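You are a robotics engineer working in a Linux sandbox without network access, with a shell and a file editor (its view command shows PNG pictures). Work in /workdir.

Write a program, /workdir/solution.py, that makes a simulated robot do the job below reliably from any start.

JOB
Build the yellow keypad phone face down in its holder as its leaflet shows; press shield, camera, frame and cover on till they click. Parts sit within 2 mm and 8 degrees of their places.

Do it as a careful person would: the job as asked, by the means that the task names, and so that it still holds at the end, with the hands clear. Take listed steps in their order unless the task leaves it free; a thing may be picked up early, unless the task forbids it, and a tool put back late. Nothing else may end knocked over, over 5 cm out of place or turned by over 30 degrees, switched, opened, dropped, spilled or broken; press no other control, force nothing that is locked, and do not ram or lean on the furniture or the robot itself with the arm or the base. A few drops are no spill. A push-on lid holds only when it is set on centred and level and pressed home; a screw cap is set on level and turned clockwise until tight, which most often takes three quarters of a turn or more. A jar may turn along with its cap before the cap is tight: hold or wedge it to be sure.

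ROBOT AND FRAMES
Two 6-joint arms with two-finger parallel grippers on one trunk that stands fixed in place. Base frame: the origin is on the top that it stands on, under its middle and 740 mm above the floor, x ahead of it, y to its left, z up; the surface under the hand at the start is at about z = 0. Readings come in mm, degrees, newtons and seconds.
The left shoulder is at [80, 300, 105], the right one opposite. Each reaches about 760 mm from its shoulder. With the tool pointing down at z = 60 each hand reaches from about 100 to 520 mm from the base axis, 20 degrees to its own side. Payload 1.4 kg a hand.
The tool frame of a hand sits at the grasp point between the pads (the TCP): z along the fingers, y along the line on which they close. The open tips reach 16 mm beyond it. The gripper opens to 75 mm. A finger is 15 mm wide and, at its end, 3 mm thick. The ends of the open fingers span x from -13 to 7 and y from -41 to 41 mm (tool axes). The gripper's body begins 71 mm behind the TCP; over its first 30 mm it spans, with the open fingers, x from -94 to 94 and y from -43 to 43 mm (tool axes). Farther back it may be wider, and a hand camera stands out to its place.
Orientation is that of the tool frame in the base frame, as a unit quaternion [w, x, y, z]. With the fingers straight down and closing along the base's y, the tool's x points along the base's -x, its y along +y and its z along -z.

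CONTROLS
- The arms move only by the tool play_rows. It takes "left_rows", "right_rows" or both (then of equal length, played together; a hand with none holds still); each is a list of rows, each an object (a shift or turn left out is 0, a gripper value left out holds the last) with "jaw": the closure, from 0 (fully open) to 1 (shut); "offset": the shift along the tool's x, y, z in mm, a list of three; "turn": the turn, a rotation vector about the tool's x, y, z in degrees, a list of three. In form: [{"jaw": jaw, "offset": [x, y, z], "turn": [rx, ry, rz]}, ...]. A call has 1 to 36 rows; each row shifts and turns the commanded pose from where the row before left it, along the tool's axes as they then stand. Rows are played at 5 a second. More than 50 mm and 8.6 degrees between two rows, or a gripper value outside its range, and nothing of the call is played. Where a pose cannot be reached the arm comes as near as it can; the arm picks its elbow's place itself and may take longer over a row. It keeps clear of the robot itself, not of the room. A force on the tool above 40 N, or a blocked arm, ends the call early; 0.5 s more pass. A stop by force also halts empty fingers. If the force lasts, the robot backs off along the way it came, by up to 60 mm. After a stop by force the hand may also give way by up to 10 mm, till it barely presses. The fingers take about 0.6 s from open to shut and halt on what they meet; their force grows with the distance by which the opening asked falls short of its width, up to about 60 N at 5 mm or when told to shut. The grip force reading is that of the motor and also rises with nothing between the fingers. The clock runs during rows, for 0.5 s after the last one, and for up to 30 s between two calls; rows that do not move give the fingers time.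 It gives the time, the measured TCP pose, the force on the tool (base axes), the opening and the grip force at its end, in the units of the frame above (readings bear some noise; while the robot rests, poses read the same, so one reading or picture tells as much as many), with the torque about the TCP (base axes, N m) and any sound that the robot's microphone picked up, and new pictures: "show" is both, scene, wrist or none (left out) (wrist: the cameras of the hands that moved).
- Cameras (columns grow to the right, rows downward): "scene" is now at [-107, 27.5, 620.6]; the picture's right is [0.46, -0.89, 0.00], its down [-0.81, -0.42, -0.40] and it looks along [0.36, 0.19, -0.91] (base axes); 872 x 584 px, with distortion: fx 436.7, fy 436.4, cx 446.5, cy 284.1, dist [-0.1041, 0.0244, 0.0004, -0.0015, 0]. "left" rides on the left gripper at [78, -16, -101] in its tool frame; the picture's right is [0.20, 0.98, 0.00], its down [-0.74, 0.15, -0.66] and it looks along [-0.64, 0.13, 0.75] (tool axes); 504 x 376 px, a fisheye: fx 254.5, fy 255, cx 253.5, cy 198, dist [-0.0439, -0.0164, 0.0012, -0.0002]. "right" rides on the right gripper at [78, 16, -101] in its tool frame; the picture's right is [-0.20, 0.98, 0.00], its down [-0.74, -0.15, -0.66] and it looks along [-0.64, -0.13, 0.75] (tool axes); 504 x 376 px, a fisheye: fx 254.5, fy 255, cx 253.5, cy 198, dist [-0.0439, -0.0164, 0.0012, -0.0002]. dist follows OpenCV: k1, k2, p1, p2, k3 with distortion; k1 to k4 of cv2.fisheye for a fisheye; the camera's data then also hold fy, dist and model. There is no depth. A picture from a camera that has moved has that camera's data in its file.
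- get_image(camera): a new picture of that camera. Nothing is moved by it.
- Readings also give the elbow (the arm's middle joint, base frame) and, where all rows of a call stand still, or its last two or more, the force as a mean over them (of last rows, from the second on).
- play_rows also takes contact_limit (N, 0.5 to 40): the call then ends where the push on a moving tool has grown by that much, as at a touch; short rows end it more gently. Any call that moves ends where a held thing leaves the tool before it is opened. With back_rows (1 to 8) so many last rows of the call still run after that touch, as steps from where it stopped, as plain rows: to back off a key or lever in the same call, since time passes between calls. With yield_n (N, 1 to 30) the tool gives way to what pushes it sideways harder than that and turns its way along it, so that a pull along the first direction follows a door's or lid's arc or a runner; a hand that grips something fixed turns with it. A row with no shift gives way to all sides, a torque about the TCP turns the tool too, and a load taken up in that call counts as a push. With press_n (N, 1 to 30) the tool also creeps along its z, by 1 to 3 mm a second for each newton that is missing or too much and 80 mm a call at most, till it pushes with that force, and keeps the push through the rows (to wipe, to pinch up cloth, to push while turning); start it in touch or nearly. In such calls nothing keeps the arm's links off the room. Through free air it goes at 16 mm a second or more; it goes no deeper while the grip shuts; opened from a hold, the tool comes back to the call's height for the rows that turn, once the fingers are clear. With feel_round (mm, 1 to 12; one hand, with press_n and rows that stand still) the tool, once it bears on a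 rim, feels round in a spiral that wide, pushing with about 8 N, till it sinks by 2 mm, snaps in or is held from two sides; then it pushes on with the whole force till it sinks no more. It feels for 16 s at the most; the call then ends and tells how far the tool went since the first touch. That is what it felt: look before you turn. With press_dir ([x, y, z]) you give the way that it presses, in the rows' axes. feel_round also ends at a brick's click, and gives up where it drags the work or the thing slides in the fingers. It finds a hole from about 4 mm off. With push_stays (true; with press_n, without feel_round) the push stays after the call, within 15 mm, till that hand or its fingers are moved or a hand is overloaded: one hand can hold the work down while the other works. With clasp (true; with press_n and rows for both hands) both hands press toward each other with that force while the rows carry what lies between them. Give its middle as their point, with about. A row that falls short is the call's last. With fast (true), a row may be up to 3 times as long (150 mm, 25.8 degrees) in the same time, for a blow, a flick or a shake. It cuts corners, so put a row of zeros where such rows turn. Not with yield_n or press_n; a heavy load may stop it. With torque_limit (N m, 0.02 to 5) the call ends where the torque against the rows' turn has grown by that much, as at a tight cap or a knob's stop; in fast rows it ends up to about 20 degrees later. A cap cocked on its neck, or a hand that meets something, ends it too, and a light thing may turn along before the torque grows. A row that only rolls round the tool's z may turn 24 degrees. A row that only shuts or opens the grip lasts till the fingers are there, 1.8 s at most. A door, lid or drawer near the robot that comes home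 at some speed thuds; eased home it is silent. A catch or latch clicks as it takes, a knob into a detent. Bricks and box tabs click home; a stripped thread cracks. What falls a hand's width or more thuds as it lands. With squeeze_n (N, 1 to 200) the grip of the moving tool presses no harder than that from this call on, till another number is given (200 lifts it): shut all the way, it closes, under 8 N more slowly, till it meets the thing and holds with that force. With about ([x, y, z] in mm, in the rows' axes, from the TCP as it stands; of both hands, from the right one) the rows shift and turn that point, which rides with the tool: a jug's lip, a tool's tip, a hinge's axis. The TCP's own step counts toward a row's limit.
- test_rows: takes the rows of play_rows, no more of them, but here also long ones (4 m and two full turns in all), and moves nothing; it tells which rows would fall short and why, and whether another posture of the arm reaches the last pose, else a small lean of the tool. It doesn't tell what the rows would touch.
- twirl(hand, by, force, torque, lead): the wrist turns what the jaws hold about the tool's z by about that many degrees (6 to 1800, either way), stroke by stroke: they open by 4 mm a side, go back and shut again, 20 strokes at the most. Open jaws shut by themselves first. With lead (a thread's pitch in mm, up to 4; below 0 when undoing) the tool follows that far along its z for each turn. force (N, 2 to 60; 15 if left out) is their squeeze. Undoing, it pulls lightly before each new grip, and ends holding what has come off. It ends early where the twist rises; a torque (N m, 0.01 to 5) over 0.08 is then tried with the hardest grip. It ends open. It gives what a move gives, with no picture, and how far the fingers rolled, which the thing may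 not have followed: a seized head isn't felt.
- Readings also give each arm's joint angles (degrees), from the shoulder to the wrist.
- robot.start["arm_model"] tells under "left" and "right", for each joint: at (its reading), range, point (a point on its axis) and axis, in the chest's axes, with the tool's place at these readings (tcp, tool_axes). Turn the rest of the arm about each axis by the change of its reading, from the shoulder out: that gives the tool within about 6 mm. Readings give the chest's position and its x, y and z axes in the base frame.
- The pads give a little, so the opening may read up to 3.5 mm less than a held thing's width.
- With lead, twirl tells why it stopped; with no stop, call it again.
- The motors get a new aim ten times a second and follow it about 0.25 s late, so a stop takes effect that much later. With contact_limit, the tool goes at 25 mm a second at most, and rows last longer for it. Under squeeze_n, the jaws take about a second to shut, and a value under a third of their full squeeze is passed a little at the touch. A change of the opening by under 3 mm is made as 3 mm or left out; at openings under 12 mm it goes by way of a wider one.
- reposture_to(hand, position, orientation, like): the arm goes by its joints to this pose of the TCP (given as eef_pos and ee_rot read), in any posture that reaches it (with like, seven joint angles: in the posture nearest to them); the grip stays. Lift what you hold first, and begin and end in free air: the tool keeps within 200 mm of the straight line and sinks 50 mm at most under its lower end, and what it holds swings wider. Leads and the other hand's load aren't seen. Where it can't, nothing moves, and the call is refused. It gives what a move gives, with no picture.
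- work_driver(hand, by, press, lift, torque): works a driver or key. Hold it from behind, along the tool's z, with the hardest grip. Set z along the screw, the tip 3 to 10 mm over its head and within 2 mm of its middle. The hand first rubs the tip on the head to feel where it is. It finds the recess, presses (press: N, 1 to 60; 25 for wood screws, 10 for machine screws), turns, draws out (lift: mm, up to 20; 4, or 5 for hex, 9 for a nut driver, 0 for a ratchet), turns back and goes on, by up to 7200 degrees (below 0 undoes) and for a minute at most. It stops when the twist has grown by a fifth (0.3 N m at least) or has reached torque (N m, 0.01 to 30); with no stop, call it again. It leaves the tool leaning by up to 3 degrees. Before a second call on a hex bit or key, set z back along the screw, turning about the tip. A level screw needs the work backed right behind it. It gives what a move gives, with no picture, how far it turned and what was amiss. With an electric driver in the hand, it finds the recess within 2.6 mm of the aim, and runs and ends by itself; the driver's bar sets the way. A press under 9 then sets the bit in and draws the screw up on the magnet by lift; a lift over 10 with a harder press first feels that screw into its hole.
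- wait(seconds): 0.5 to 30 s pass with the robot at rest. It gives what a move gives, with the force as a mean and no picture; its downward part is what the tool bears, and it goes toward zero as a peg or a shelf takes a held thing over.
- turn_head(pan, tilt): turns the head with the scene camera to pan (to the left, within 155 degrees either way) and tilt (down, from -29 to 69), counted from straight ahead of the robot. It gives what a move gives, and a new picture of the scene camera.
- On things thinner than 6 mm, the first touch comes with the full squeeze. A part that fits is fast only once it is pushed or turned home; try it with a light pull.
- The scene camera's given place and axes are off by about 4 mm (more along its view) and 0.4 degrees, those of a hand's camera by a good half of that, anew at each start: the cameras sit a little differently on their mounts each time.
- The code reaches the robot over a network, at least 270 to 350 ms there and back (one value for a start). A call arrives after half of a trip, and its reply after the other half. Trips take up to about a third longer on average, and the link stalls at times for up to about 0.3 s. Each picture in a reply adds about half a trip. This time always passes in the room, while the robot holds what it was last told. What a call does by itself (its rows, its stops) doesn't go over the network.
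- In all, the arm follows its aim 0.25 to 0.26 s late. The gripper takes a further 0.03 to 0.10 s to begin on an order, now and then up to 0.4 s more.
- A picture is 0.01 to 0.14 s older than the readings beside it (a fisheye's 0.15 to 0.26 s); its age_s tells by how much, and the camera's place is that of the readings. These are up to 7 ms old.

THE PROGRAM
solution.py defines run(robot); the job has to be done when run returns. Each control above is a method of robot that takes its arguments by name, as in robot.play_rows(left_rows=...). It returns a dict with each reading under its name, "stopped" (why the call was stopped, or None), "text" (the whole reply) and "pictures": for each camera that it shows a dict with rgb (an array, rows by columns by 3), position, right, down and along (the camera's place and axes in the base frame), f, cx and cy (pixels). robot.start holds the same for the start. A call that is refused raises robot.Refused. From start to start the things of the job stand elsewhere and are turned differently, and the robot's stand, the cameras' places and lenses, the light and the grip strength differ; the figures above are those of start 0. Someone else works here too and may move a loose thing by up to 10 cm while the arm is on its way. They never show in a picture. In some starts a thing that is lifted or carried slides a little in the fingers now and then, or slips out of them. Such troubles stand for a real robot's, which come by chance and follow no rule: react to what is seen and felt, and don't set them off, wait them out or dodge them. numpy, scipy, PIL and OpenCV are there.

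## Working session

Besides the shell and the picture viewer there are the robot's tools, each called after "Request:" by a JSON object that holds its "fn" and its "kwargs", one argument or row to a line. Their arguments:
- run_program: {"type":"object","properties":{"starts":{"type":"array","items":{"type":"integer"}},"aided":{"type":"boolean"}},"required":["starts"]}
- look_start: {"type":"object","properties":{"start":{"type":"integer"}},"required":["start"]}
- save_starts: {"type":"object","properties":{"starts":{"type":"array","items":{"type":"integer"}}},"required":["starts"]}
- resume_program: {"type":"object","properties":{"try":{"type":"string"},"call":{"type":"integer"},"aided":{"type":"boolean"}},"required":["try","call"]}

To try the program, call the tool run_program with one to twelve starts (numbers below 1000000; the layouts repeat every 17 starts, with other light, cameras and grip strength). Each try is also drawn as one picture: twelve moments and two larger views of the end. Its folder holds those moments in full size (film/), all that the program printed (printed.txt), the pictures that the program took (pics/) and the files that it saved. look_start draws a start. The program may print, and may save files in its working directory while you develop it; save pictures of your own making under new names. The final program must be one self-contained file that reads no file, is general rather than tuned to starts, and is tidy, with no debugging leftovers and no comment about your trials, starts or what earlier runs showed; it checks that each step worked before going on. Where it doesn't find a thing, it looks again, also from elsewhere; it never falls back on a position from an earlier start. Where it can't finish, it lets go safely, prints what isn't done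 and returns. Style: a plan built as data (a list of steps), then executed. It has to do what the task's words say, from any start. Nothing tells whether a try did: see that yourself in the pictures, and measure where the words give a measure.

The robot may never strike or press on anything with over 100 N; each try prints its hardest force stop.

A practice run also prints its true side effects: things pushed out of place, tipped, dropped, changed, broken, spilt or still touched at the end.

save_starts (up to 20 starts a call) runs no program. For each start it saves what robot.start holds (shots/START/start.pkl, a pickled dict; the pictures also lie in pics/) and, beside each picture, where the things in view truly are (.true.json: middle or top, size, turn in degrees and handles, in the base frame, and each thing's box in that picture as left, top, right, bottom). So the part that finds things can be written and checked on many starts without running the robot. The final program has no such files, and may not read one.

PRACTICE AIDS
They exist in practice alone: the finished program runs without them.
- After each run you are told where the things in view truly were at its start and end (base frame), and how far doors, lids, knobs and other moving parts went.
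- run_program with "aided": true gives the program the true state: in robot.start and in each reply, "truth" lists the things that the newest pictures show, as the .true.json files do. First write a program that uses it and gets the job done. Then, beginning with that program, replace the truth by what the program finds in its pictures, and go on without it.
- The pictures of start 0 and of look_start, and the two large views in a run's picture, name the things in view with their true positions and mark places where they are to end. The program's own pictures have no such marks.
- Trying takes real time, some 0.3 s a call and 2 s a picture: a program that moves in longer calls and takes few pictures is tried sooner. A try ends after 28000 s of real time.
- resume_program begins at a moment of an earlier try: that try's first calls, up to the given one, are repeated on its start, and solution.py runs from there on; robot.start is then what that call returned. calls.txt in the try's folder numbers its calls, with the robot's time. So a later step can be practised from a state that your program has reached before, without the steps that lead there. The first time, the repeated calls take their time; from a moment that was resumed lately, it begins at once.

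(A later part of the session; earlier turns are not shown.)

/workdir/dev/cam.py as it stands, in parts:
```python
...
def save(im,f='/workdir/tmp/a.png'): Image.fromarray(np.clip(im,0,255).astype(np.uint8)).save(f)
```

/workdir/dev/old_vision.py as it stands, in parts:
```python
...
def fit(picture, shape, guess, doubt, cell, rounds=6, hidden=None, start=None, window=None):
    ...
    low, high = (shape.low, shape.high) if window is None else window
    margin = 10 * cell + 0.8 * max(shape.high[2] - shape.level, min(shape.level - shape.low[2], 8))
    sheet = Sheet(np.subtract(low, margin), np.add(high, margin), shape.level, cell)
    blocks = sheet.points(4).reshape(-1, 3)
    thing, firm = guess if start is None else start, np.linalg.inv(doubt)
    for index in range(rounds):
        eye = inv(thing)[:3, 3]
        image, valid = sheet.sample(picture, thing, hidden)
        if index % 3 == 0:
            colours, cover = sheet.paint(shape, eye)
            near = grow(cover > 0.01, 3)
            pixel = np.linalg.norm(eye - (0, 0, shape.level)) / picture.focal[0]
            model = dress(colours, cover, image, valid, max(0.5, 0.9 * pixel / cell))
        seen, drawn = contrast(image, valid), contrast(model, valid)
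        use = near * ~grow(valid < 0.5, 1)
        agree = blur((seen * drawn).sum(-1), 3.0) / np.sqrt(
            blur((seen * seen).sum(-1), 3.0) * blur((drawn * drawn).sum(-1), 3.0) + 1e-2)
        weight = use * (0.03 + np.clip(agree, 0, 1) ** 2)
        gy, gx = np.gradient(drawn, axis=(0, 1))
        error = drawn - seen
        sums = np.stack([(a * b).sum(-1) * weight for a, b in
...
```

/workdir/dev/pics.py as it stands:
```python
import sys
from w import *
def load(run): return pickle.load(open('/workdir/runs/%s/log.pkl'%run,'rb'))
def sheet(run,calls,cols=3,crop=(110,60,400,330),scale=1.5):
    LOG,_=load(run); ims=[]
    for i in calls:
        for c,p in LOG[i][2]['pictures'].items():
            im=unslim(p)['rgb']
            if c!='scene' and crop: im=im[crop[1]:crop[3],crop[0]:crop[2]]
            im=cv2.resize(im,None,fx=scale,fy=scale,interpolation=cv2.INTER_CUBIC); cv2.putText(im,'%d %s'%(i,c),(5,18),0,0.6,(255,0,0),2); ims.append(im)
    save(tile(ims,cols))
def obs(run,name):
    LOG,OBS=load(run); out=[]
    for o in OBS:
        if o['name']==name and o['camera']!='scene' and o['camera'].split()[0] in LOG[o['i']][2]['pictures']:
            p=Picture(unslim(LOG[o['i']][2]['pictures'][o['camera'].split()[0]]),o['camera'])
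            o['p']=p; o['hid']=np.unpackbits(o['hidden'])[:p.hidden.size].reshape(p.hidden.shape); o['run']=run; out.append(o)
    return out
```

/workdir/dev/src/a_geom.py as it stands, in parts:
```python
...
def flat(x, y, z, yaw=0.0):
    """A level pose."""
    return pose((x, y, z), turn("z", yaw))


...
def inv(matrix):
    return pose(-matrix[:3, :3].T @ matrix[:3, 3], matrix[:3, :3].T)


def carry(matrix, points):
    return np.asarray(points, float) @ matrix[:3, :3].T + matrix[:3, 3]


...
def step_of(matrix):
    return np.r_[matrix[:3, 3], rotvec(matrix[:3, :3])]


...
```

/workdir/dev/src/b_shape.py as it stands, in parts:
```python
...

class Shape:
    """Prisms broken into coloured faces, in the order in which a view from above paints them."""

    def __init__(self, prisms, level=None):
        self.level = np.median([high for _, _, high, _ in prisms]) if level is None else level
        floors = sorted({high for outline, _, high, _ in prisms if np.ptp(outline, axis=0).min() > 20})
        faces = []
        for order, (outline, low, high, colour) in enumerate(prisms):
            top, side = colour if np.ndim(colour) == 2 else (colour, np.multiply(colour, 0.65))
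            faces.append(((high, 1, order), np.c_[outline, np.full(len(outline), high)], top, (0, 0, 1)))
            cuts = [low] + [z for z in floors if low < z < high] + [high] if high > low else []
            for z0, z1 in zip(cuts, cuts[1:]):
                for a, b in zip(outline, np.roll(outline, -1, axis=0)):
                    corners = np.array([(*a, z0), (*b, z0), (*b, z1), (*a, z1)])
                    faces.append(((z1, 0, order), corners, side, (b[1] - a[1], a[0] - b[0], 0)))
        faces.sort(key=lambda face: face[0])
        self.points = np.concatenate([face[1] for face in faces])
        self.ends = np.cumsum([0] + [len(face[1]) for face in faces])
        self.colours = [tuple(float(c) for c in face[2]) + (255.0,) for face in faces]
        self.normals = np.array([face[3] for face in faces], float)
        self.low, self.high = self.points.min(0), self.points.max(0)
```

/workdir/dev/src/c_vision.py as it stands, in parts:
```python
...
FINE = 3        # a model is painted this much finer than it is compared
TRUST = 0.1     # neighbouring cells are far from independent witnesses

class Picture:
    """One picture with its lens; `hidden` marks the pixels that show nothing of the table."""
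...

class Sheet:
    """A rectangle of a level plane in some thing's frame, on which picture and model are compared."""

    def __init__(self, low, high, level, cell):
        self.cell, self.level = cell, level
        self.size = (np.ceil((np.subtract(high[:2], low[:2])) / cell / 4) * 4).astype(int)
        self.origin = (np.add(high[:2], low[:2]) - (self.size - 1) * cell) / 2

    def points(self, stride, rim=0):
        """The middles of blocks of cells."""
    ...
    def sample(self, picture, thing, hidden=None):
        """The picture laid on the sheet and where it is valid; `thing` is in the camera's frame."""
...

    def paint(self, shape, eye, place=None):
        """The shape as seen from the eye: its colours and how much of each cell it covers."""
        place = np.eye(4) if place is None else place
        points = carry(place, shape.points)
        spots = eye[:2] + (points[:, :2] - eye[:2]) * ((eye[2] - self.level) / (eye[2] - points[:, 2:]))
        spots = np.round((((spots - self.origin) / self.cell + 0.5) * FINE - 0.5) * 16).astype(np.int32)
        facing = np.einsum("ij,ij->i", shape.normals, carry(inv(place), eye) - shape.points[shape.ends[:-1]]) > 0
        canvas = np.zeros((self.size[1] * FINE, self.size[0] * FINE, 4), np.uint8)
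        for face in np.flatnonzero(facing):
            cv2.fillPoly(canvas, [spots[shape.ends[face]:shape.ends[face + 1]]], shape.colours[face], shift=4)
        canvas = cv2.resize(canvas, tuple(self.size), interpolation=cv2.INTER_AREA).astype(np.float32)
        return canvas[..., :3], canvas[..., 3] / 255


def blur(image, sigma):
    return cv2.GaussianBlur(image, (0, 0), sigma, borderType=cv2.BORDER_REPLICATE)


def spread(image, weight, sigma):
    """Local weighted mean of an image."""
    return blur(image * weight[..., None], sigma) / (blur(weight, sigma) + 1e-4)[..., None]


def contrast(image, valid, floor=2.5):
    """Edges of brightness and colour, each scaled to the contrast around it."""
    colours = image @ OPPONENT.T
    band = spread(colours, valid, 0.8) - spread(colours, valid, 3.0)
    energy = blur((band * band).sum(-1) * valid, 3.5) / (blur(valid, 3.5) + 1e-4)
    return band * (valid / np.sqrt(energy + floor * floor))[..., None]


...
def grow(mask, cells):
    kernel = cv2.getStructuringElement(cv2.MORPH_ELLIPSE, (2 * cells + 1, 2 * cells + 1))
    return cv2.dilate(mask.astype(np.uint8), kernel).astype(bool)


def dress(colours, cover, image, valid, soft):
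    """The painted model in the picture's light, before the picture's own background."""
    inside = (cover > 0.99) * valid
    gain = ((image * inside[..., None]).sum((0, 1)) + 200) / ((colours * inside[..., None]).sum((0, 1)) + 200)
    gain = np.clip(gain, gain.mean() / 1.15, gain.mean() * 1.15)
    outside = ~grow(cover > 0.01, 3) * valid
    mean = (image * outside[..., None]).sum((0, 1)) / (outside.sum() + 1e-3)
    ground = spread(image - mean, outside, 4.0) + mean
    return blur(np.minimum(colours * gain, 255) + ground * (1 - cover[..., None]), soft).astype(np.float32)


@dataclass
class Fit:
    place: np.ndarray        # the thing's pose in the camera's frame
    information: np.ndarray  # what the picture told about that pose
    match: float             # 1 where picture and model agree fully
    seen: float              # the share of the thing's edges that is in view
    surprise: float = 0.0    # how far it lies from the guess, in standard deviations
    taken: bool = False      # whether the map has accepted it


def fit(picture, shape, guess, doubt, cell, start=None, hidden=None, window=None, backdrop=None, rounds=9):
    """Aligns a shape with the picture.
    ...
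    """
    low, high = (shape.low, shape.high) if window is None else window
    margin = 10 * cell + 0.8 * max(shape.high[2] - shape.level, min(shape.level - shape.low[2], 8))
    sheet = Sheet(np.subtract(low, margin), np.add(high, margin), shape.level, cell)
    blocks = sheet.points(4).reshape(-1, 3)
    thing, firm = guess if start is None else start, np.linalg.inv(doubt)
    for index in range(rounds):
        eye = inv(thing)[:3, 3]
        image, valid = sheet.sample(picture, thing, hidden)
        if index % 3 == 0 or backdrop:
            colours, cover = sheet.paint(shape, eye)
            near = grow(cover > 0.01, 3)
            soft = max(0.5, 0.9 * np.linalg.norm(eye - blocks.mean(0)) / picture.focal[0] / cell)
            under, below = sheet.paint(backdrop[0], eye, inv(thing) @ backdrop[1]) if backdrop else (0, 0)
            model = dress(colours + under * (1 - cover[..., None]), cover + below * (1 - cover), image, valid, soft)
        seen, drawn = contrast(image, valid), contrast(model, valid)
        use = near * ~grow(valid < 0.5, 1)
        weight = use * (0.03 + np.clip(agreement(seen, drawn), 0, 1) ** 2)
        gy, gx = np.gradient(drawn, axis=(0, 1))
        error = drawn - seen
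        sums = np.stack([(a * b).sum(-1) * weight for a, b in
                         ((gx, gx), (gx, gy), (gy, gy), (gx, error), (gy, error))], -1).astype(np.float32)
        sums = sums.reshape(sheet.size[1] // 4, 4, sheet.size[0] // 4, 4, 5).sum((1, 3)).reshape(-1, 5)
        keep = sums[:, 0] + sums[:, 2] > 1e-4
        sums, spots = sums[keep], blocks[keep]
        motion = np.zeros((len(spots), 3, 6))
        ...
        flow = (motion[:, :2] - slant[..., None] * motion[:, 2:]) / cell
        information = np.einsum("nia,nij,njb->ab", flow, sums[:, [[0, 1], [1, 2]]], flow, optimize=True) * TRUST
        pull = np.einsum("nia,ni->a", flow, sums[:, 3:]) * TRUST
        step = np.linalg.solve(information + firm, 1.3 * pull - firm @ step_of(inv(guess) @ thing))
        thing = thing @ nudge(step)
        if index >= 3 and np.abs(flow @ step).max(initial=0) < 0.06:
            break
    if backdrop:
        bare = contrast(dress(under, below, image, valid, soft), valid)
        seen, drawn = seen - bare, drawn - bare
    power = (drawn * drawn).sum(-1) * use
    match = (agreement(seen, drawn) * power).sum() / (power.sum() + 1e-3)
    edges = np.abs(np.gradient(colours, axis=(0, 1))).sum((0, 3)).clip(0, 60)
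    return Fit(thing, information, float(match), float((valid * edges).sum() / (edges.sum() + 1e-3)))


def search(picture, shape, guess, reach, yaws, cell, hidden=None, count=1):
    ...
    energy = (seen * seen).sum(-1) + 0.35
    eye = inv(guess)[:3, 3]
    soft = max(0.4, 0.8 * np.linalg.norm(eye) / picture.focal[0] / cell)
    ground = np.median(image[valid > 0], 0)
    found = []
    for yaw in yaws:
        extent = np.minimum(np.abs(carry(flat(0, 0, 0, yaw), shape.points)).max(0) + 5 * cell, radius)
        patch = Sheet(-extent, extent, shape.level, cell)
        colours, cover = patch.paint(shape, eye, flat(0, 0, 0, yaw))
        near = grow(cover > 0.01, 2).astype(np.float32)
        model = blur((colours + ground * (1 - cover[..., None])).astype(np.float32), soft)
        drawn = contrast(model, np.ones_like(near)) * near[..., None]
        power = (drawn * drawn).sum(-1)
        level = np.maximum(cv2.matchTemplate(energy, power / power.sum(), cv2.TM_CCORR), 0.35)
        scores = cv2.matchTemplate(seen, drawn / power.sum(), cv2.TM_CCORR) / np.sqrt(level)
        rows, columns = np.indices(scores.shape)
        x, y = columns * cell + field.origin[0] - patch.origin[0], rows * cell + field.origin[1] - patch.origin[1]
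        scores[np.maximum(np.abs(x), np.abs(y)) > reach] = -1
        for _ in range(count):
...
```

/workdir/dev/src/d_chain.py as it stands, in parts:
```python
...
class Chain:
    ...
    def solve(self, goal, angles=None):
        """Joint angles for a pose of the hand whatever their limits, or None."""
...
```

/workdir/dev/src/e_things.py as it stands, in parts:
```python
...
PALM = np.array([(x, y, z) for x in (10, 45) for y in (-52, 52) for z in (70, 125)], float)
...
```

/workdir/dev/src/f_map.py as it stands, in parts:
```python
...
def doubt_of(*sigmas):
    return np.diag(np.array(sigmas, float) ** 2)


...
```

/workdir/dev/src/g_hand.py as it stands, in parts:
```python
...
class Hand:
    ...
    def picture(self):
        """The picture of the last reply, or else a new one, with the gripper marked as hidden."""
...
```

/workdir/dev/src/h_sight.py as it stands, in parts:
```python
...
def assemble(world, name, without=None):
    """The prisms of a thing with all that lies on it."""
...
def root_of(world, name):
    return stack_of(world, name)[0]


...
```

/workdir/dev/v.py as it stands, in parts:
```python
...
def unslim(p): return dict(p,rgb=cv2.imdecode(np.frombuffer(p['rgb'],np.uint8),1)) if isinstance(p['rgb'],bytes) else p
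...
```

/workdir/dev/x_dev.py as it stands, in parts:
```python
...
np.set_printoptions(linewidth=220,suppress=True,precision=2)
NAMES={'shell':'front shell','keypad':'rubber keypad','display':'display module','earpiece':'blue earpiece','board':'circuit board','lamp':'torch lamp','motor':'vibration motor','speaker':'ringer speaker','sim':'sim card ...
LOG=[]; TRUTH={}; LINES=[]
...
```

View /workdir/tmp/a.png

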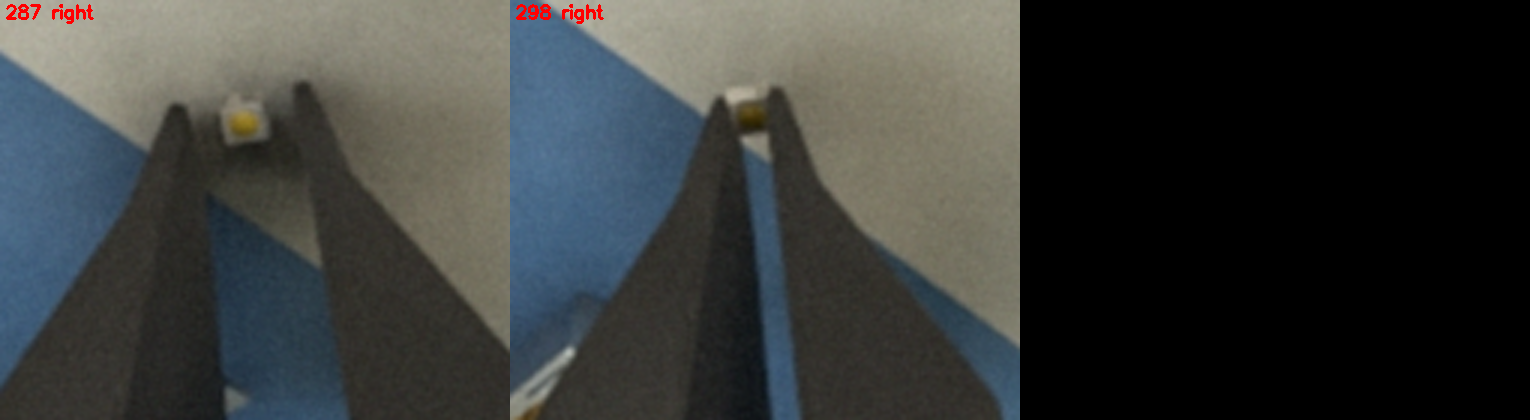

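```bash
cd /workdir/dev; cp -r src src_017; python - <<'E'
p='src/b_shape.py'; s=open(p).read()
a=s.index("class Shape:")
s=s[:a]+'''class Shape:
    """Prisms broken into coloured faces, in the order in which a view from above paints them."""

    def __init__(self, prisms, level=None):
        self.level = np.median([high for _, _, high, _ in prisms]) if level is None else level
        floors = sorted({high for outline, _, high, _ in prisms if np.ptp(outline, axis=0).min() > 20})
        faces = []
        for order, (outline, low, high, colour) in enumerate(prisms):
            top, side = colour if np.ndim(colour) == 2 else (colour, np.multiply(colour, 0.65))
            faces.append(((high, 1, order), np.c_[outline, np.full(len(outline), high)], top, (0, 0, 1)))
            cuts = [low] + [z for z in floors if low < z < high] + [high] if high > low else []
            for z0, z1 in zip(cuts, cuts[1:]):
                for (ax, ay), (bx, by) in zip(outline.tolist(), np.roll(outline, -1, axis=0).tolist()):
                    corners = [(ax, ay, z0), (bx, by, z0), (bx, by, z1), (ax, ay, z1)]
                    faces.append(((z1, 0, order), corners, side, (by - ay, ax - bx, 0)))
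        faces.sort(key=lambda face: face[0])
        self.points = np.concatenate([face[1] for face in faces])
        self.ends = np.cumsum([0] + [len(face[1]) for face in faces])
        self.normals = np.array([face[3] for face in faces], float)
        self.low, self.high = self.points.min(0), self.points.max(0)
        squares = self.normals ** 2 / ((self.normals ** 2).sum(1, keepdims=True) + 1e-9)
        heights = np.add.reduceat(self.points[:, 2], self.ends[:-1]) / np.diff(self.ends)
        self.inks = (np.c_[[face[2] for face in faces], np.full(len(faces), 255)].tolist(),
                     np.c_[255 * squares[:, :2], 6 * heights].tolist())
'''
open(p,'w').write(s)
p='src/c_vision.py'; s=open(p).read()
a=s.index("    def paint("); b=s.index("def blur(")
s=s[:a]+'''    def paint(self, shape, eye, place=None):
        """The shape as seen from the eye."""
        place = np.eye(4) if place is None else place
        points = carry(place, shape.points)
        spots = eye[:2] + (points[:, :2] - eye[:2]) * ((eye[2] - self.level) / np.maximum(eye[2] - points[:, 2:], 5))
        spots = np.round((((spots - self.origin) / self.cell + 0.5) * FINE - 0.5) * 16).astype(np.int32)
        facing = np.einsum("ij,ij->i", shape.normals, carry(inv(place), eye) - shape.points[shape.ends[:-1]]) > 0
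        facing &= (np.maximum.reduceat(spots, shape.ends[:-1]) > 0).all(1)
        facing &= (np.minimum.reduceat(spots, shape.ends[:-1]) < self.size * FINE * 16).all(1)
        layers = []
        for inks in shape.inks:
            canvas = np.zeros((self.size[1] * FINE, self.size[0] * FINE, len(inks[0])), np.uint8)
            for face in np.flatnonzero(facing):
                cv2.fillPoly(canvas, [spots[shape.ends[face]:shape.ends[face + 1]]], inks[face], shift=4)
            layers.append(cv2.resize(canvas, tuple(self.size), interpolation=cv2.INTER_AREA).astype(np.float32))
        cover = layers[0][..., 3] / 255
        return Painting(layers[0][..., :3], cover, layers[1][..., :2] / 255, layers[1][..., 2] / 6 + float(place[2, 3]) * cover)

    def compare(self, picture, thing, hidden, front, back):
        """The edges of the picture, those of the paintings in its light, and the cells where they count."""
        image, valid = self.sample(picture, thing, hidden)
        distance = np.linalg.norm(carry(thing, (*(self.origin + self.size * self.cell / 2), self.level)))
        model, bare = dress(front, back, image, valid, self.cell, max(0.5, SOFT * distance / picture.focal[0] / self.cell))
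        return contrast(image, valid), contrast(model, valid), grow(front.cover > 0.01, 3) * ~grow(valid < 0.5, 1), valid, bare


'''+s[b:]
s=s.replace('''class Sheet:
''','''@dataclass
class Painting:
    """A model on a sheet; all values are weighted by the share of the cell that it covers."""
    colours: np.ndarray
    cover: np.ndarray
    sides: np.ndarray       # upright faces that look along x and along y
    heights: np.ndarray


class Sheet:
''')
s=s.replace("TRUST = 0.1 ","SOFT = 0.9      # the lens's blur in pixels\nCREASE = 0.4    # how much light is lost for each mm that a spot lies under its surroundings\nHALO = 2.0\nRIDGE = 3.0\nTRUST = 0.1 ")
a=s.index("def dress("); b=s.index("@dataclass\nclass Fit")
s=s[:a]+'''def lit(colours, inside, image):
    """Colours in the light that the picture shows round each cell."""
    shown, painted = (cv2.blur(layer * inside[..., None], (31, 31)) for layer in (image, colours))
    gain = (shown + 0.05 * shown.mean((0, 1)) + 1e-3) / (painted + 0.05 * painted.mean((0, 1)) + 1e-3)
    mean = gain.mean(-1, keepdims=True)
    return colours * np.clip(gain, mean / 1.15, mean * 1.15)


def dress(front, back, image, valid, cell, soft):
    """The painted thing in the picture's light before what is behind it, and what is behind it alone."""
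    through = 1 - front.cover
    outside = ~grow(front.cover + (back.cover if back else 0) > 0.01, 3) * valid
    mean = (image * outside[..., None]).sum((0, 1)) / (outside.sum() + 1e-3)
    bare = spread(image - mean, outside, 4.0) + mean
    heights = front.heights + (back.heights * through if back else 0)
    shade = np.exp(-CREASE * np.clip(blur(heights, HALO / cell) - heights, 0, 1.5))[..., None]
    if back:
        clear = (back.cover > 0.99) * ~grow(front.cover > 0.01, 1) * valid
        bare = lit(back.colours * shade, clear, image) + bare * (1 - back.cover[..., None])
    colours = lit(front.colours * shade, (front.cover > 0.99) * valid, image)
    model = blur(np.minimum(colours + bare * through[..., None], 255), soft)
    shares = np.dstack([front.cover - front.sides.sum(-1), front.sides]) / (front.cover[..., None] + 1e-3)
    brightness = colours.mean(-1, keepdims=True)
    basis = (blur(brightness * shares, soft) * valid[..., None]).reshape(-1, 3)
    ridge = RIDGE * float(brightness.max() + 1) ** 2 * np.eye(3)
    gains = np.linalg.solve(basis.T @ basis + ridge, basis.T @ (image - model).mean(-1).ravel())
    colours *= 1 + (shares @ gains.astype(np.float32))[..., None]
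    return blur(np.minimum(colours + bare * through[..., None], 255), soft), blur(np.minimum(bare, 255), soft)


'''+s[b:]
a=s.index("        image, valid = sheet.sample(picture, thing, hidden)\n        if index"); b=s.index("        weight = use *")
s=s[:a]+'''        if index % 3 == 0:
            front = sheet.paint(shape, eye)
        back = backdrop and sheet.paint(backdrop[0], eye, inv(thing) @ backdrop[1])
        seen, drawn, use, valid, bare = sheet.compare(picture, thing, hidden, front, back)
'''+s[b:]
s=s.replace("        bare = contrast(dress(under, below, image, valid, soft), valid)\n","        bare = contrast(bare, valid)\n")
s=s.replace("np.gradient(colours, axis=(0, 1))).sum((0, 3))","np.gradient(front.colours, axis=(0, 1))).sum((0, 3))")
s=s.replace('''        colours, cover = patch.paint(shape, eye, flat(0, 0, 0, yaw))
        near = grow(cover > 0.01, 2).astype(np.float32)
        model = blur((colours + ground * (1 - cover[..., None])).astype(np.float32), soft)''','''        front = patch.paint(shape, eye, flat(0, 0, 0, yaw))
        near = grow(front.cover > 0.01, 2).astype(np.float32)
        model = blur((front.colours + ground * (1 - front.cover[..., None])).astype(np.float32), soft)''')
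open(p,'w').write(s)
E
cat > tu.py <<'E'
# offline: re-fit logged observations, view them
from pics import *
import sys
G=globals()
def db(name,parents=None,n=None,seed=0,f=None):
    v=pickle.load(open('/workdir/dev/db/%s.pkl'%name,'rb'))
    v=[o for o in v if (parents is None or kind(o) in parents) and (f is None or f(o))]
    if n and len(v)>n: v=[v[i] for i in sorted(np.random.default_rng(seed).choice(len(v),n,replace=False))]
    return v
def kind(o):
    p=o['snap'][0][o['name']]
    return 'hand' if p in('left','right') else 'table' if p is None else 'rack' if 'rack' in p else 'seat'
class W_:
    def __init__(s,snap): s.parents,s.places=snap
    def children(s,n): return [c for c,p in s.parents.items() if p==n]
def prep(o):
    if 'p' in o: return o
    p=o['p']=Picture(unslim(o['pic']),o['camera']); o['hid']=np.unpackbits(o['hidden'])[:p.hidden.size].reshape(p.hidden.shape)
    w=o['w']=W_(o['snap']); p.hidden|=p.outline(carry(inv(w.places[o['camera']]),PALM))
    o['T']=o['fit'][0]; root=root_of(w,o['name'])
    if o['without']:
        c=Shape(assemble(w,o['without'])); T=o['T']@w.places[o['without']]
        o['hid']=o['hid']|p.outline(carry(T,[(x,y,z) for x in(c.low[0]-1,c.high[0]+1) for y in(c.low[1]-1,c.high[1]+1) for z in(0,c.high[2])]))
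    o['back']=None if root==o['name'] else (Shape(assemble(w,root,o['name'])),o['root'])
    return o
def geometry(o,shape):
    eye=inv(o['T'])[:3,3]; low,high=np.maximum(shape.low,eye-1.7*eye[2]),np.minimum(shape.high,eye+1.7*eye[2])
    pixel=np.linalg.norm(eye-np.clip(eye*(1,1,0),low+(high-low)/4,high-(high-low)/4))/o['p'].focal[0]
    return (low,high),max(0.7*pixel,np.sqrt(np.prod((high-low)[:2])/60000))
def refit(o,sig=(1,1,.3,.3,.3,2),guess=None,rounds=9):
    prep(o); shape=Shape(assemble(o['w'],o['name'],o['without'])); win,cell=geometry(o,shape)
    f=fit(o['p'],shape,o['fit'][0] if guess is None else guess,doubt_of(*sig),cell,o['T'],o['hid'],win,o['back'],rounds); o['T']=f.place; return f
def view(o,cell=None,rim=6):
    prep(o); shape=Shape(assemble(o['w'],o['name'],o['without'])); win,c=geometry(o,shape); T=o['T']; eye=inv(T)[:3,3]
    sh=Sheet(shape.low-rim,shape.high+rim,shape.level,c); im,val=sh.sample(o['p'],T,o['hid'])
    d=np.linalg.norm(T[:3,3]); m,_=dress(sh.paint(shape,eye),o['back'] and sh.paint(o['back'][0],eye,inv(T)@o['back'][1]),im,val,c,max(.5,SOFT*d/o['p'].focal[0]/c))
    k=min(2.2,235/np.percentile(im,99)); out=np.hstack([(im*(0.6+0.4*val[...,None]))[::-1],m[::-1]])*k
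    n=np.round((shape.high-shape.low+2*rim)[:2]/(cell or c)).astype(int)
    return cv2.resize(np.clip(out,0,255).astype(np.uint8),(2*n[0],n[1]),interpolation=cv2.INTER_CUBIC)
E
python - <<'E'
from tu import *
import time
for name in ('shell','board','display','earpiece','camera','lamp','frame'):
  for k in ('rack','table','seat','hand'):
    V=db(name,[k],8)
    if not V: continue
    t=time.time(); F=[refit(o) for o in V]
    print(name,k,'old %.2f new %.2f'%(np.mean([o['fit'][2] for o in V]),np.mean([f.match for f in F])),np.mean([step_of(inv(o['fit'][0])@o['T']) for o in V],0),'%.2fs'%((time.time()-t)/len(V)))
E
```

```text
shell rack old 0.72 new 0.83 [ 0.03  0.01  0.27 -0.2  -0.07  0.  ] 0.34s
shell table old 0.50 new 0.55 [-0.01  0.07  0.5  -0.13 -0.59 -0.05] 0.36s
shell seat old 0.75 new 0.83 [ 0.02 -0.1   0.28 -0.01  0.04 -0.  ] 0.27s
shell hand old 0.60 new 0.69 [-0.03 -0.05  0.14 -0.07 -0.1  -0.08] 0.25s
board rack old 0.79 new 0.87 [ 0.01  0.01  0.01 -0.07 -0.09 -0.  ] 0.24s
board table old 0.66 new 0.67 [-0.02 -0.11  0.29 -0.31 -0.5  -0.03] 0.20s
board seat old 0.78 new 0.82 [ 0.04  0.03  0.   -0.13 -0.15  0.05] 0.27s
board hand old 0.71 new 0.70 [ 0.   -0.03  0.04 -0.03 -0.03 -0.  ] 0.22s
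display table old 0.66 new 0.83 [-0.1  -0.06  0.03  0.1   0.02  0.12] 0.07s
display seat old 0.78 new 0.87 [-0.02  0.07 -0.16  0.07 -0.06 -0.01] 0.08s
display hand old 0.73 new 0.81 [-0.04  0.14 -0.15  0.12 -0.02  0.07] 0.09s
earpiece rack old 0.87 new 0.90 [-0.01  0.09 -0.03 -0.02  0.    0.05] 0.03s
earpiece table old 0.64 new 0.68 [ 0.04 -0.01 -0.   -0.   -0.03  1.81] 0.03s
earpiece seat old 0.87 new 0.92 [ 0.01  0.11 -0.01 -0.03  0.01 -0.67] 0.04s
earpiece hand old 0.73 new 0.82 [ 0.06  0.21 -0.04 -0.07  0.01 -0.33] 0.03s
camera rack old 0.91 new 0.95 [ 0.    0.14 -0.   -0.    0.   -0.  ] 0.03s
camera seat old 0.61 new 0.69 [ 0.12  0.05 -0.01 -0.   -0.    0.3 ] 0.05s
camera hand old 0.74 new 0.74 [ 0.04  0.02 -0.01 -0.01  0.   -0.01] 0.02s
lamp table old 0.78 new 0.81 [ 0.11 -0.    0.    0.    0.01  0.21] 0.02s
lamp seat old 0.82 new 0.87 [-0.04  0.03  0.01  0.    0.   -0.73] 0.04s
lamp hand old 0.49 new 0.71 [ 0.21  0.19  0.01 -0.    0.    0.22] 0.03s
frame rack old 0.72 new 0.89 [-0.01  0.09  0.04 -0.05 -0.05  0.05] 0.40s
frame seat old 0.82 new 0.87 [ 0.03  0.12  0.07 -0.15 -0.1   0.03] 0.36s
frame hand old 0.72 new 0.63 [ 0.01  0.02 -0.03 -0.02 -0.07 -0.01] 0.26s
```

```bash
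cd /workdir/dev; python - <<'E'
from tu import *
rows=[]
for name in ('earpiece','camera','lamp','motor','speaker','shield','sim'):
    ims=[]
    for k,n in (('rack',1),('table',1),('hand',2),('seat',2)):
        for o in db(name,[k],n,seed=3):
            refit(o); im=view(o,0.2,5); ims.append(cv2.resize(im,(int(im.shape[1]*130/im.shape[0]),130)))
    row=np.hstack([np.pad(i,((2,2),(4,4),(0,0))) for i in ims])[:,:1900]; rows.append(np.pad(row,((0,0),(0,1900-row.shape[1]),(0,0))))
save(np.vstack(rows))
E
```

```text
(no output)
```

View /workdir/tmp/a.png

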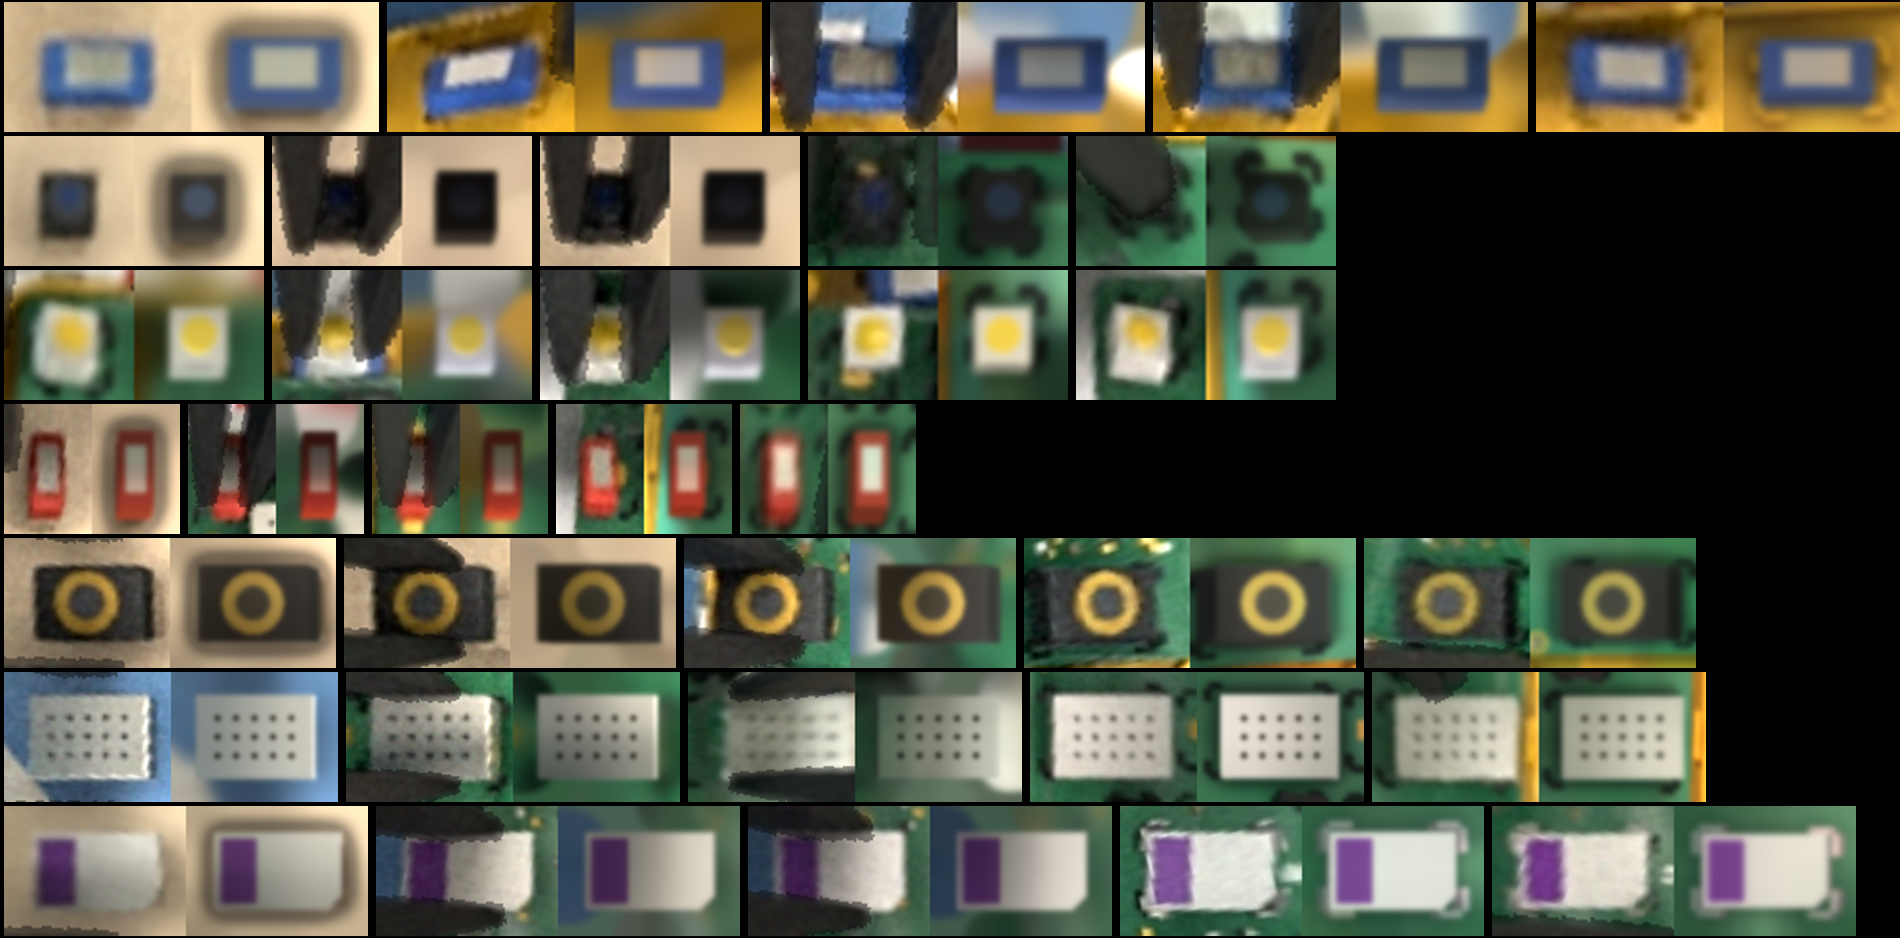

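```bash
cd /workdir/dev; sed -i 's/^CREASE = 0.4/CREASE = 0.15/' src/c_vision.py; python - <<'E'
from tu import *
ims=[]
for name,ks in (('frame',['seat','hand']),('board',['seat']),('cover',['seat'])):
    for k in ks:
        V=db(name,[k],f=lambda o:o['fit'][3]>0.85 and abs(inv(o['fit'][0])[1,3])<75); V.sort(key=lambda o:inv(o['fit'][0])[2,3]); o=V[0]
        refit(o); ims.append(view(o,0.28,4))
r1=np.hstack([np.pad(i,((0,max(j.shape[0] for j in ims)-i.shape[0]),(0,6),(0,0))) for i in ims])
ims=[]
for name,ks in (('display',['table','hand','seat']),('battery',['seat'])):
    for k in ks:
        o=db(name,[k],1,seed=1)[0]; refit(o); ims.append(view(o,0.23,5))
r2=np.hstack([np.pad(i,((0,max(j.shape[0] for j in ims)-i.shape[0]),(0,6),(0,0))) for i in ims])
w=max(r1.shape[1],r2.shape[1]); save(np.vstack([np.pad(r,((0,4),(0,w-r.shape[1]),(0,0))) for r in(r1,r2)]))
E
```

```text
Traceback (most recent call last):
  File "<stdin>", line 5, in <module>
IndexError: list index out of range
```

View /workdir/tmp/a.png

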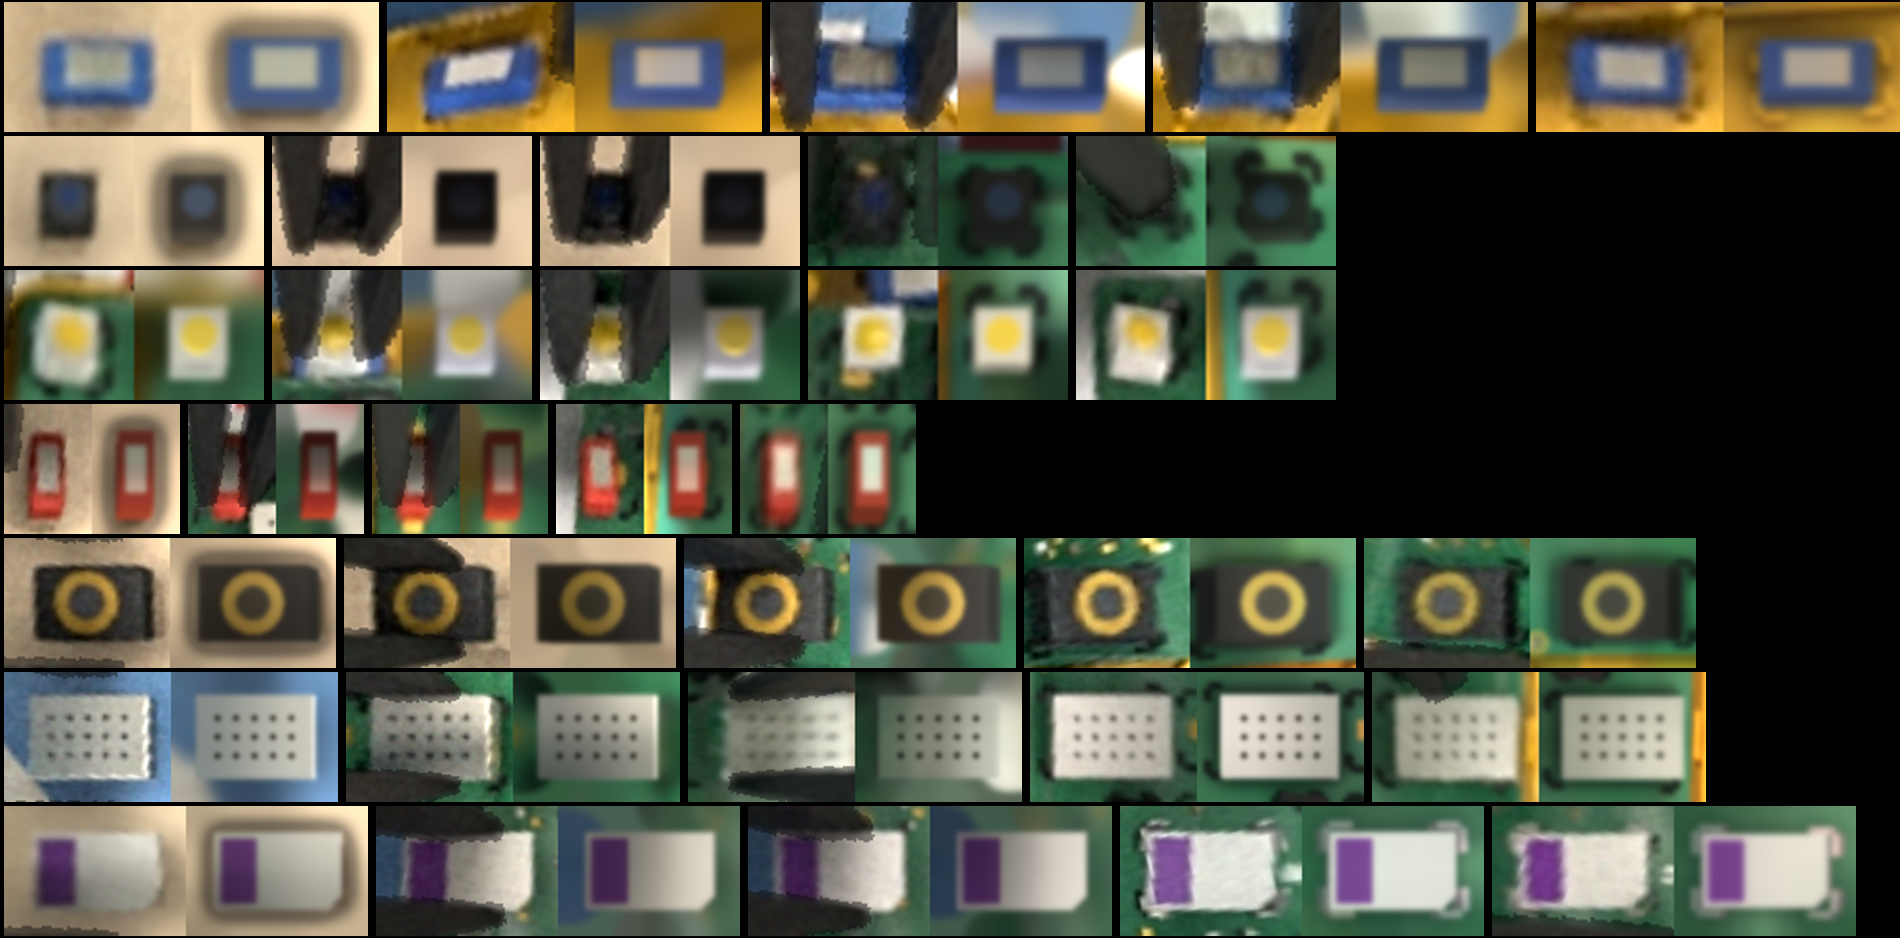

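```bash
cd /workdir/dev; python - <<'E'
from tu import *
ims=[]
for name,ks in (('frame',['seat','rack']),('board',['seat']),('cover',['seat'])):
    for k in ks:
        V=db(name,[k],f=lambda o:o['fit'][3]>0.8); V.sort(key=lambda o:np.linalg.norm(inv(o['fit'][0])[:3,3])); o=V[0]
        refit(o); ims.append(view(o,0.28,4))
r1=np.hstack([np.pad(i,((0,max(j.shape[0] for j in ims)-i.shape[0]),(0,6),(0,0))) for i in ims])
ims=[]
for name,ks in (('display',['table','hand','seat']),('battery',['seat'])):
    for k in ks:
        o=db(name,[k],1,seed=1)[0]; refit(o); ims.append(view(o,0.23,5))
r2=np.hstack([np.pad(i,((0,max(j.shape[0] for j in ims)-i.shape[0]),(0,6),(0,0))) for i in ims])
w=max(r1.shape[1],r2.shape[1]); save(np.vstack([np.pad(r,((0,4),(0,w-r.shape[1]),(0,0))) for r in(r1,r2)]))
E
```

```text
(no output)
```

View /workdir/tmp/a.png

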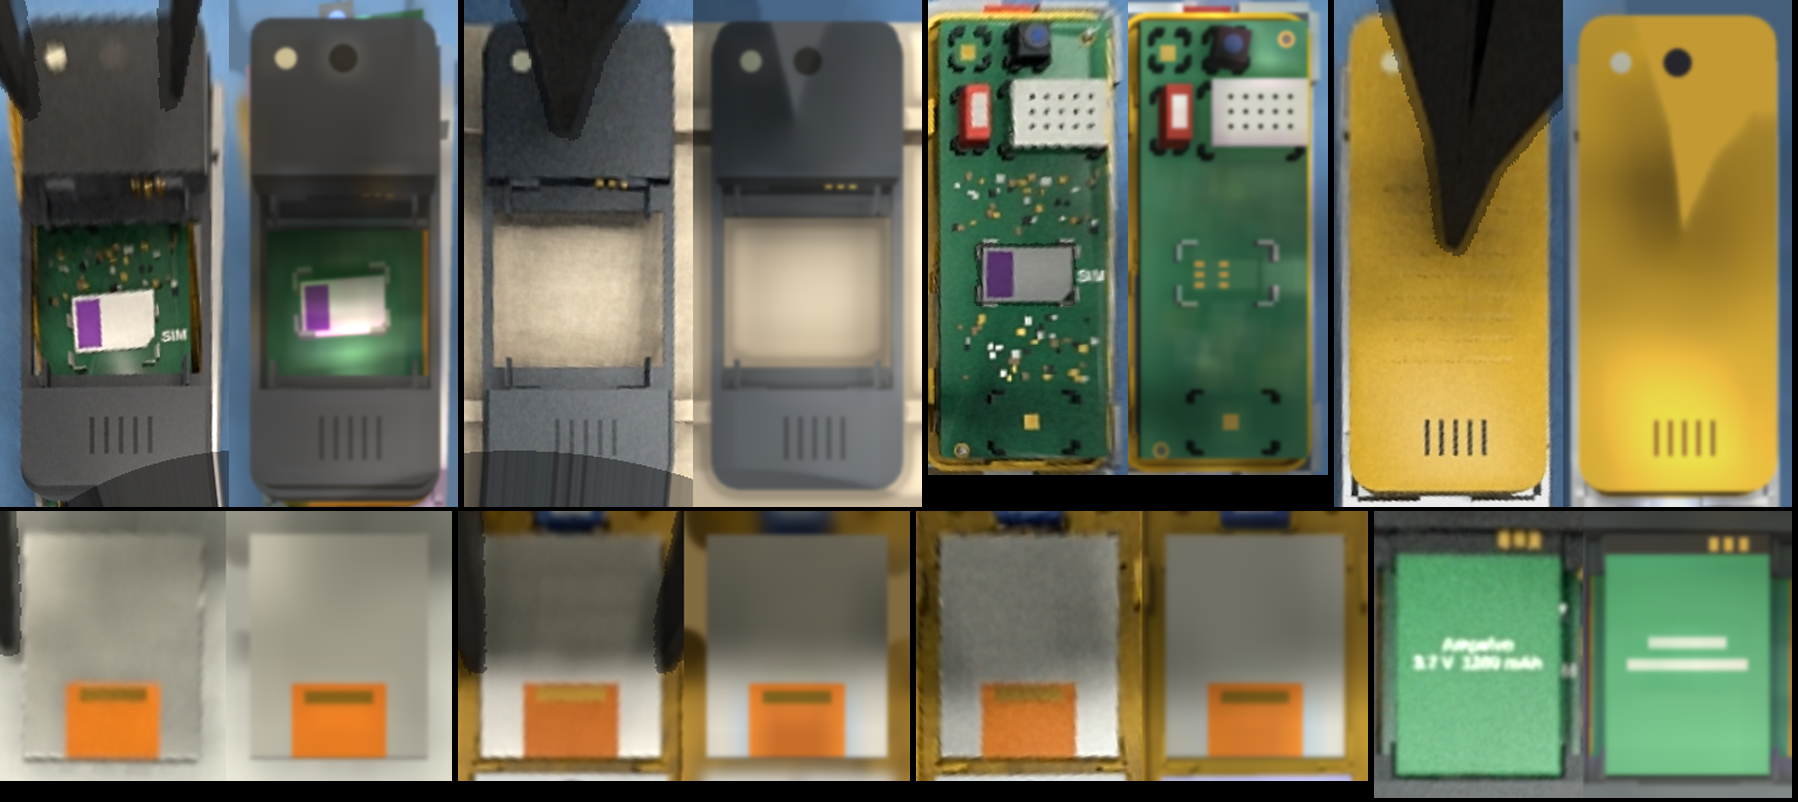

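```bash
cd /workdir/dev; python - <<'E'
from tu import *
V=db('frame',['seat'],f=lambda o:o['fit'][3]>0.8); V.sort(key=lambda o:np.linalg.norm(inv(o['fit'][0])[:3,3])); print(V[0]['run'],V[0]['i'])
for r in ('017_start9','017_start3','017_start0','017_start11','010_start0','010_start9'):
    LOG,_=load(r); last={}
    for i,l in enumerate(LOG):
        for t in l[2].get('truth') or []:
            n=t['name']; v=(t['centre'],t['yaw'],t['tilt'])
            if n in('sim card','ringer speaker','vibration motor') and v[0][2]>25 and v[0][2]<33 and (n not in last or np.abs(np.subtract(last[n][0],v[0])).max()>1.5 or abs(last[n][1]-v[1])>2 or abs(last[n][2]-v[2])>2): print(r,i,n,v,[x for x in l[2]['text'].split('\n') if 'heard' in x]); last[n]=v
E
grep "PRESSED\|=====" ../runs/017_start11/lines.txt | tail -9;grep "PRESSED\|=====" ../runs/017_start3/lines.txt | tail -9
```

```text
012_start3 285
017_start9 226 vibration motor ([377.0, -15.0, 31.0], -90.0, 0) []
017_start9 296 sim card ([334.0, -31.0, 29.0], -90.0, 0) []
017_start9 313 ringer speaker ([292.0, -33.0, 32.0], -90.0, 1) []
017_start3 236 vibration motor ([377.0, -115.0, 31.0], -90.0, 0) []
017_start3 269 sim card ([480.0, -322.0, 31.0], -91.0, 4) []
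017_start3 275 sim card ([335.0, -130.0, 32.0], -90.0, 3) []
017_start3 285 sim card ([334.0, -130.0, 29.0], -89.0, 0) []
017_start3 302 ringer speaker ([293.0, -133.0, 31.0], -90.0, 2) []
017_start3 322 sim card ([334.0, -134.0, 30.0], -85.0, 4) []
017_start3 323 vibration motor ([377.0, -113.0, 31.0], -90.0, 0) []
017_start3 369 sim card ([334.0, -133.0, 31.0], -85.0, 1) []
017_start3 392 ringer speaker ([293.0, -131.0, 31.0], -90.0, 0) []
017_start0 247 vibration motor ([377.0, 186.0, 32.0], -90.0, 2) []
017_start0 314 sim card ([483.0, -26.0, 32.0], -87.0, 2) []
017_start0 346 sim card ([334.0, 169.0, 29.0], -90.0, 0) []
017_start0 371 ringer speaker ([293.0, 170.0, 32.0], -90.0, 5) []
017_start0 392 sim card ([334.0, 171.0, 29.0], -90.0, 0) []
017_start0 406 ringer speaker ([293.0, 170.0, 32.0], -92.0, 1) ['heard: snap']
017_start0 407 ringer speaker ([292.0, 168.0, 31.0], -89.0, 0) []
017_start11 269 vibration motor ([412.0, -204.0, 32.0], -83.0, 1) []
017_start11 278 vibration motor ([377.0, -14.0, 32.0], -90.0, 10) []
017_start11 318 sim card ([334.0, -30.0, 32.0], -90.0, 2) []
017_start11 319 vibration motor ([377.0, -14.0, 31.0], -91.0, 0) []
017_start11 338 sim card ([334.0, -30.0, 29.0], -90.0, 0) []
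017_start11 352 ringer speaker ([453.0, -198.0, 31.0], -83.0, 2) []
017_start11 359 ringer speaker ([292.0, -34.0, 32.0], -90.0, 5) []
017_start11 401 ringer speaker ([293.0, -32.0, 31.0], -90.0, 0) ['heard: snap']
[283] ===== lamp
[301] ===== sim
[343] ===== speaker
[364] ===== frame
[404] PRESSED frame True
[415] PRESSED frame False
[418] ===== battery
[436] ===== cover
[475] PRESSED cover True
[241] ===== lamp
[260] ===== sim
[290] ===== speaker
[309] ===== frame
[342] PRESSED frame True
[352] PRESSED frame False
[355] ===== battery
[374] ===== cover
[407] PRESSED cover True
```

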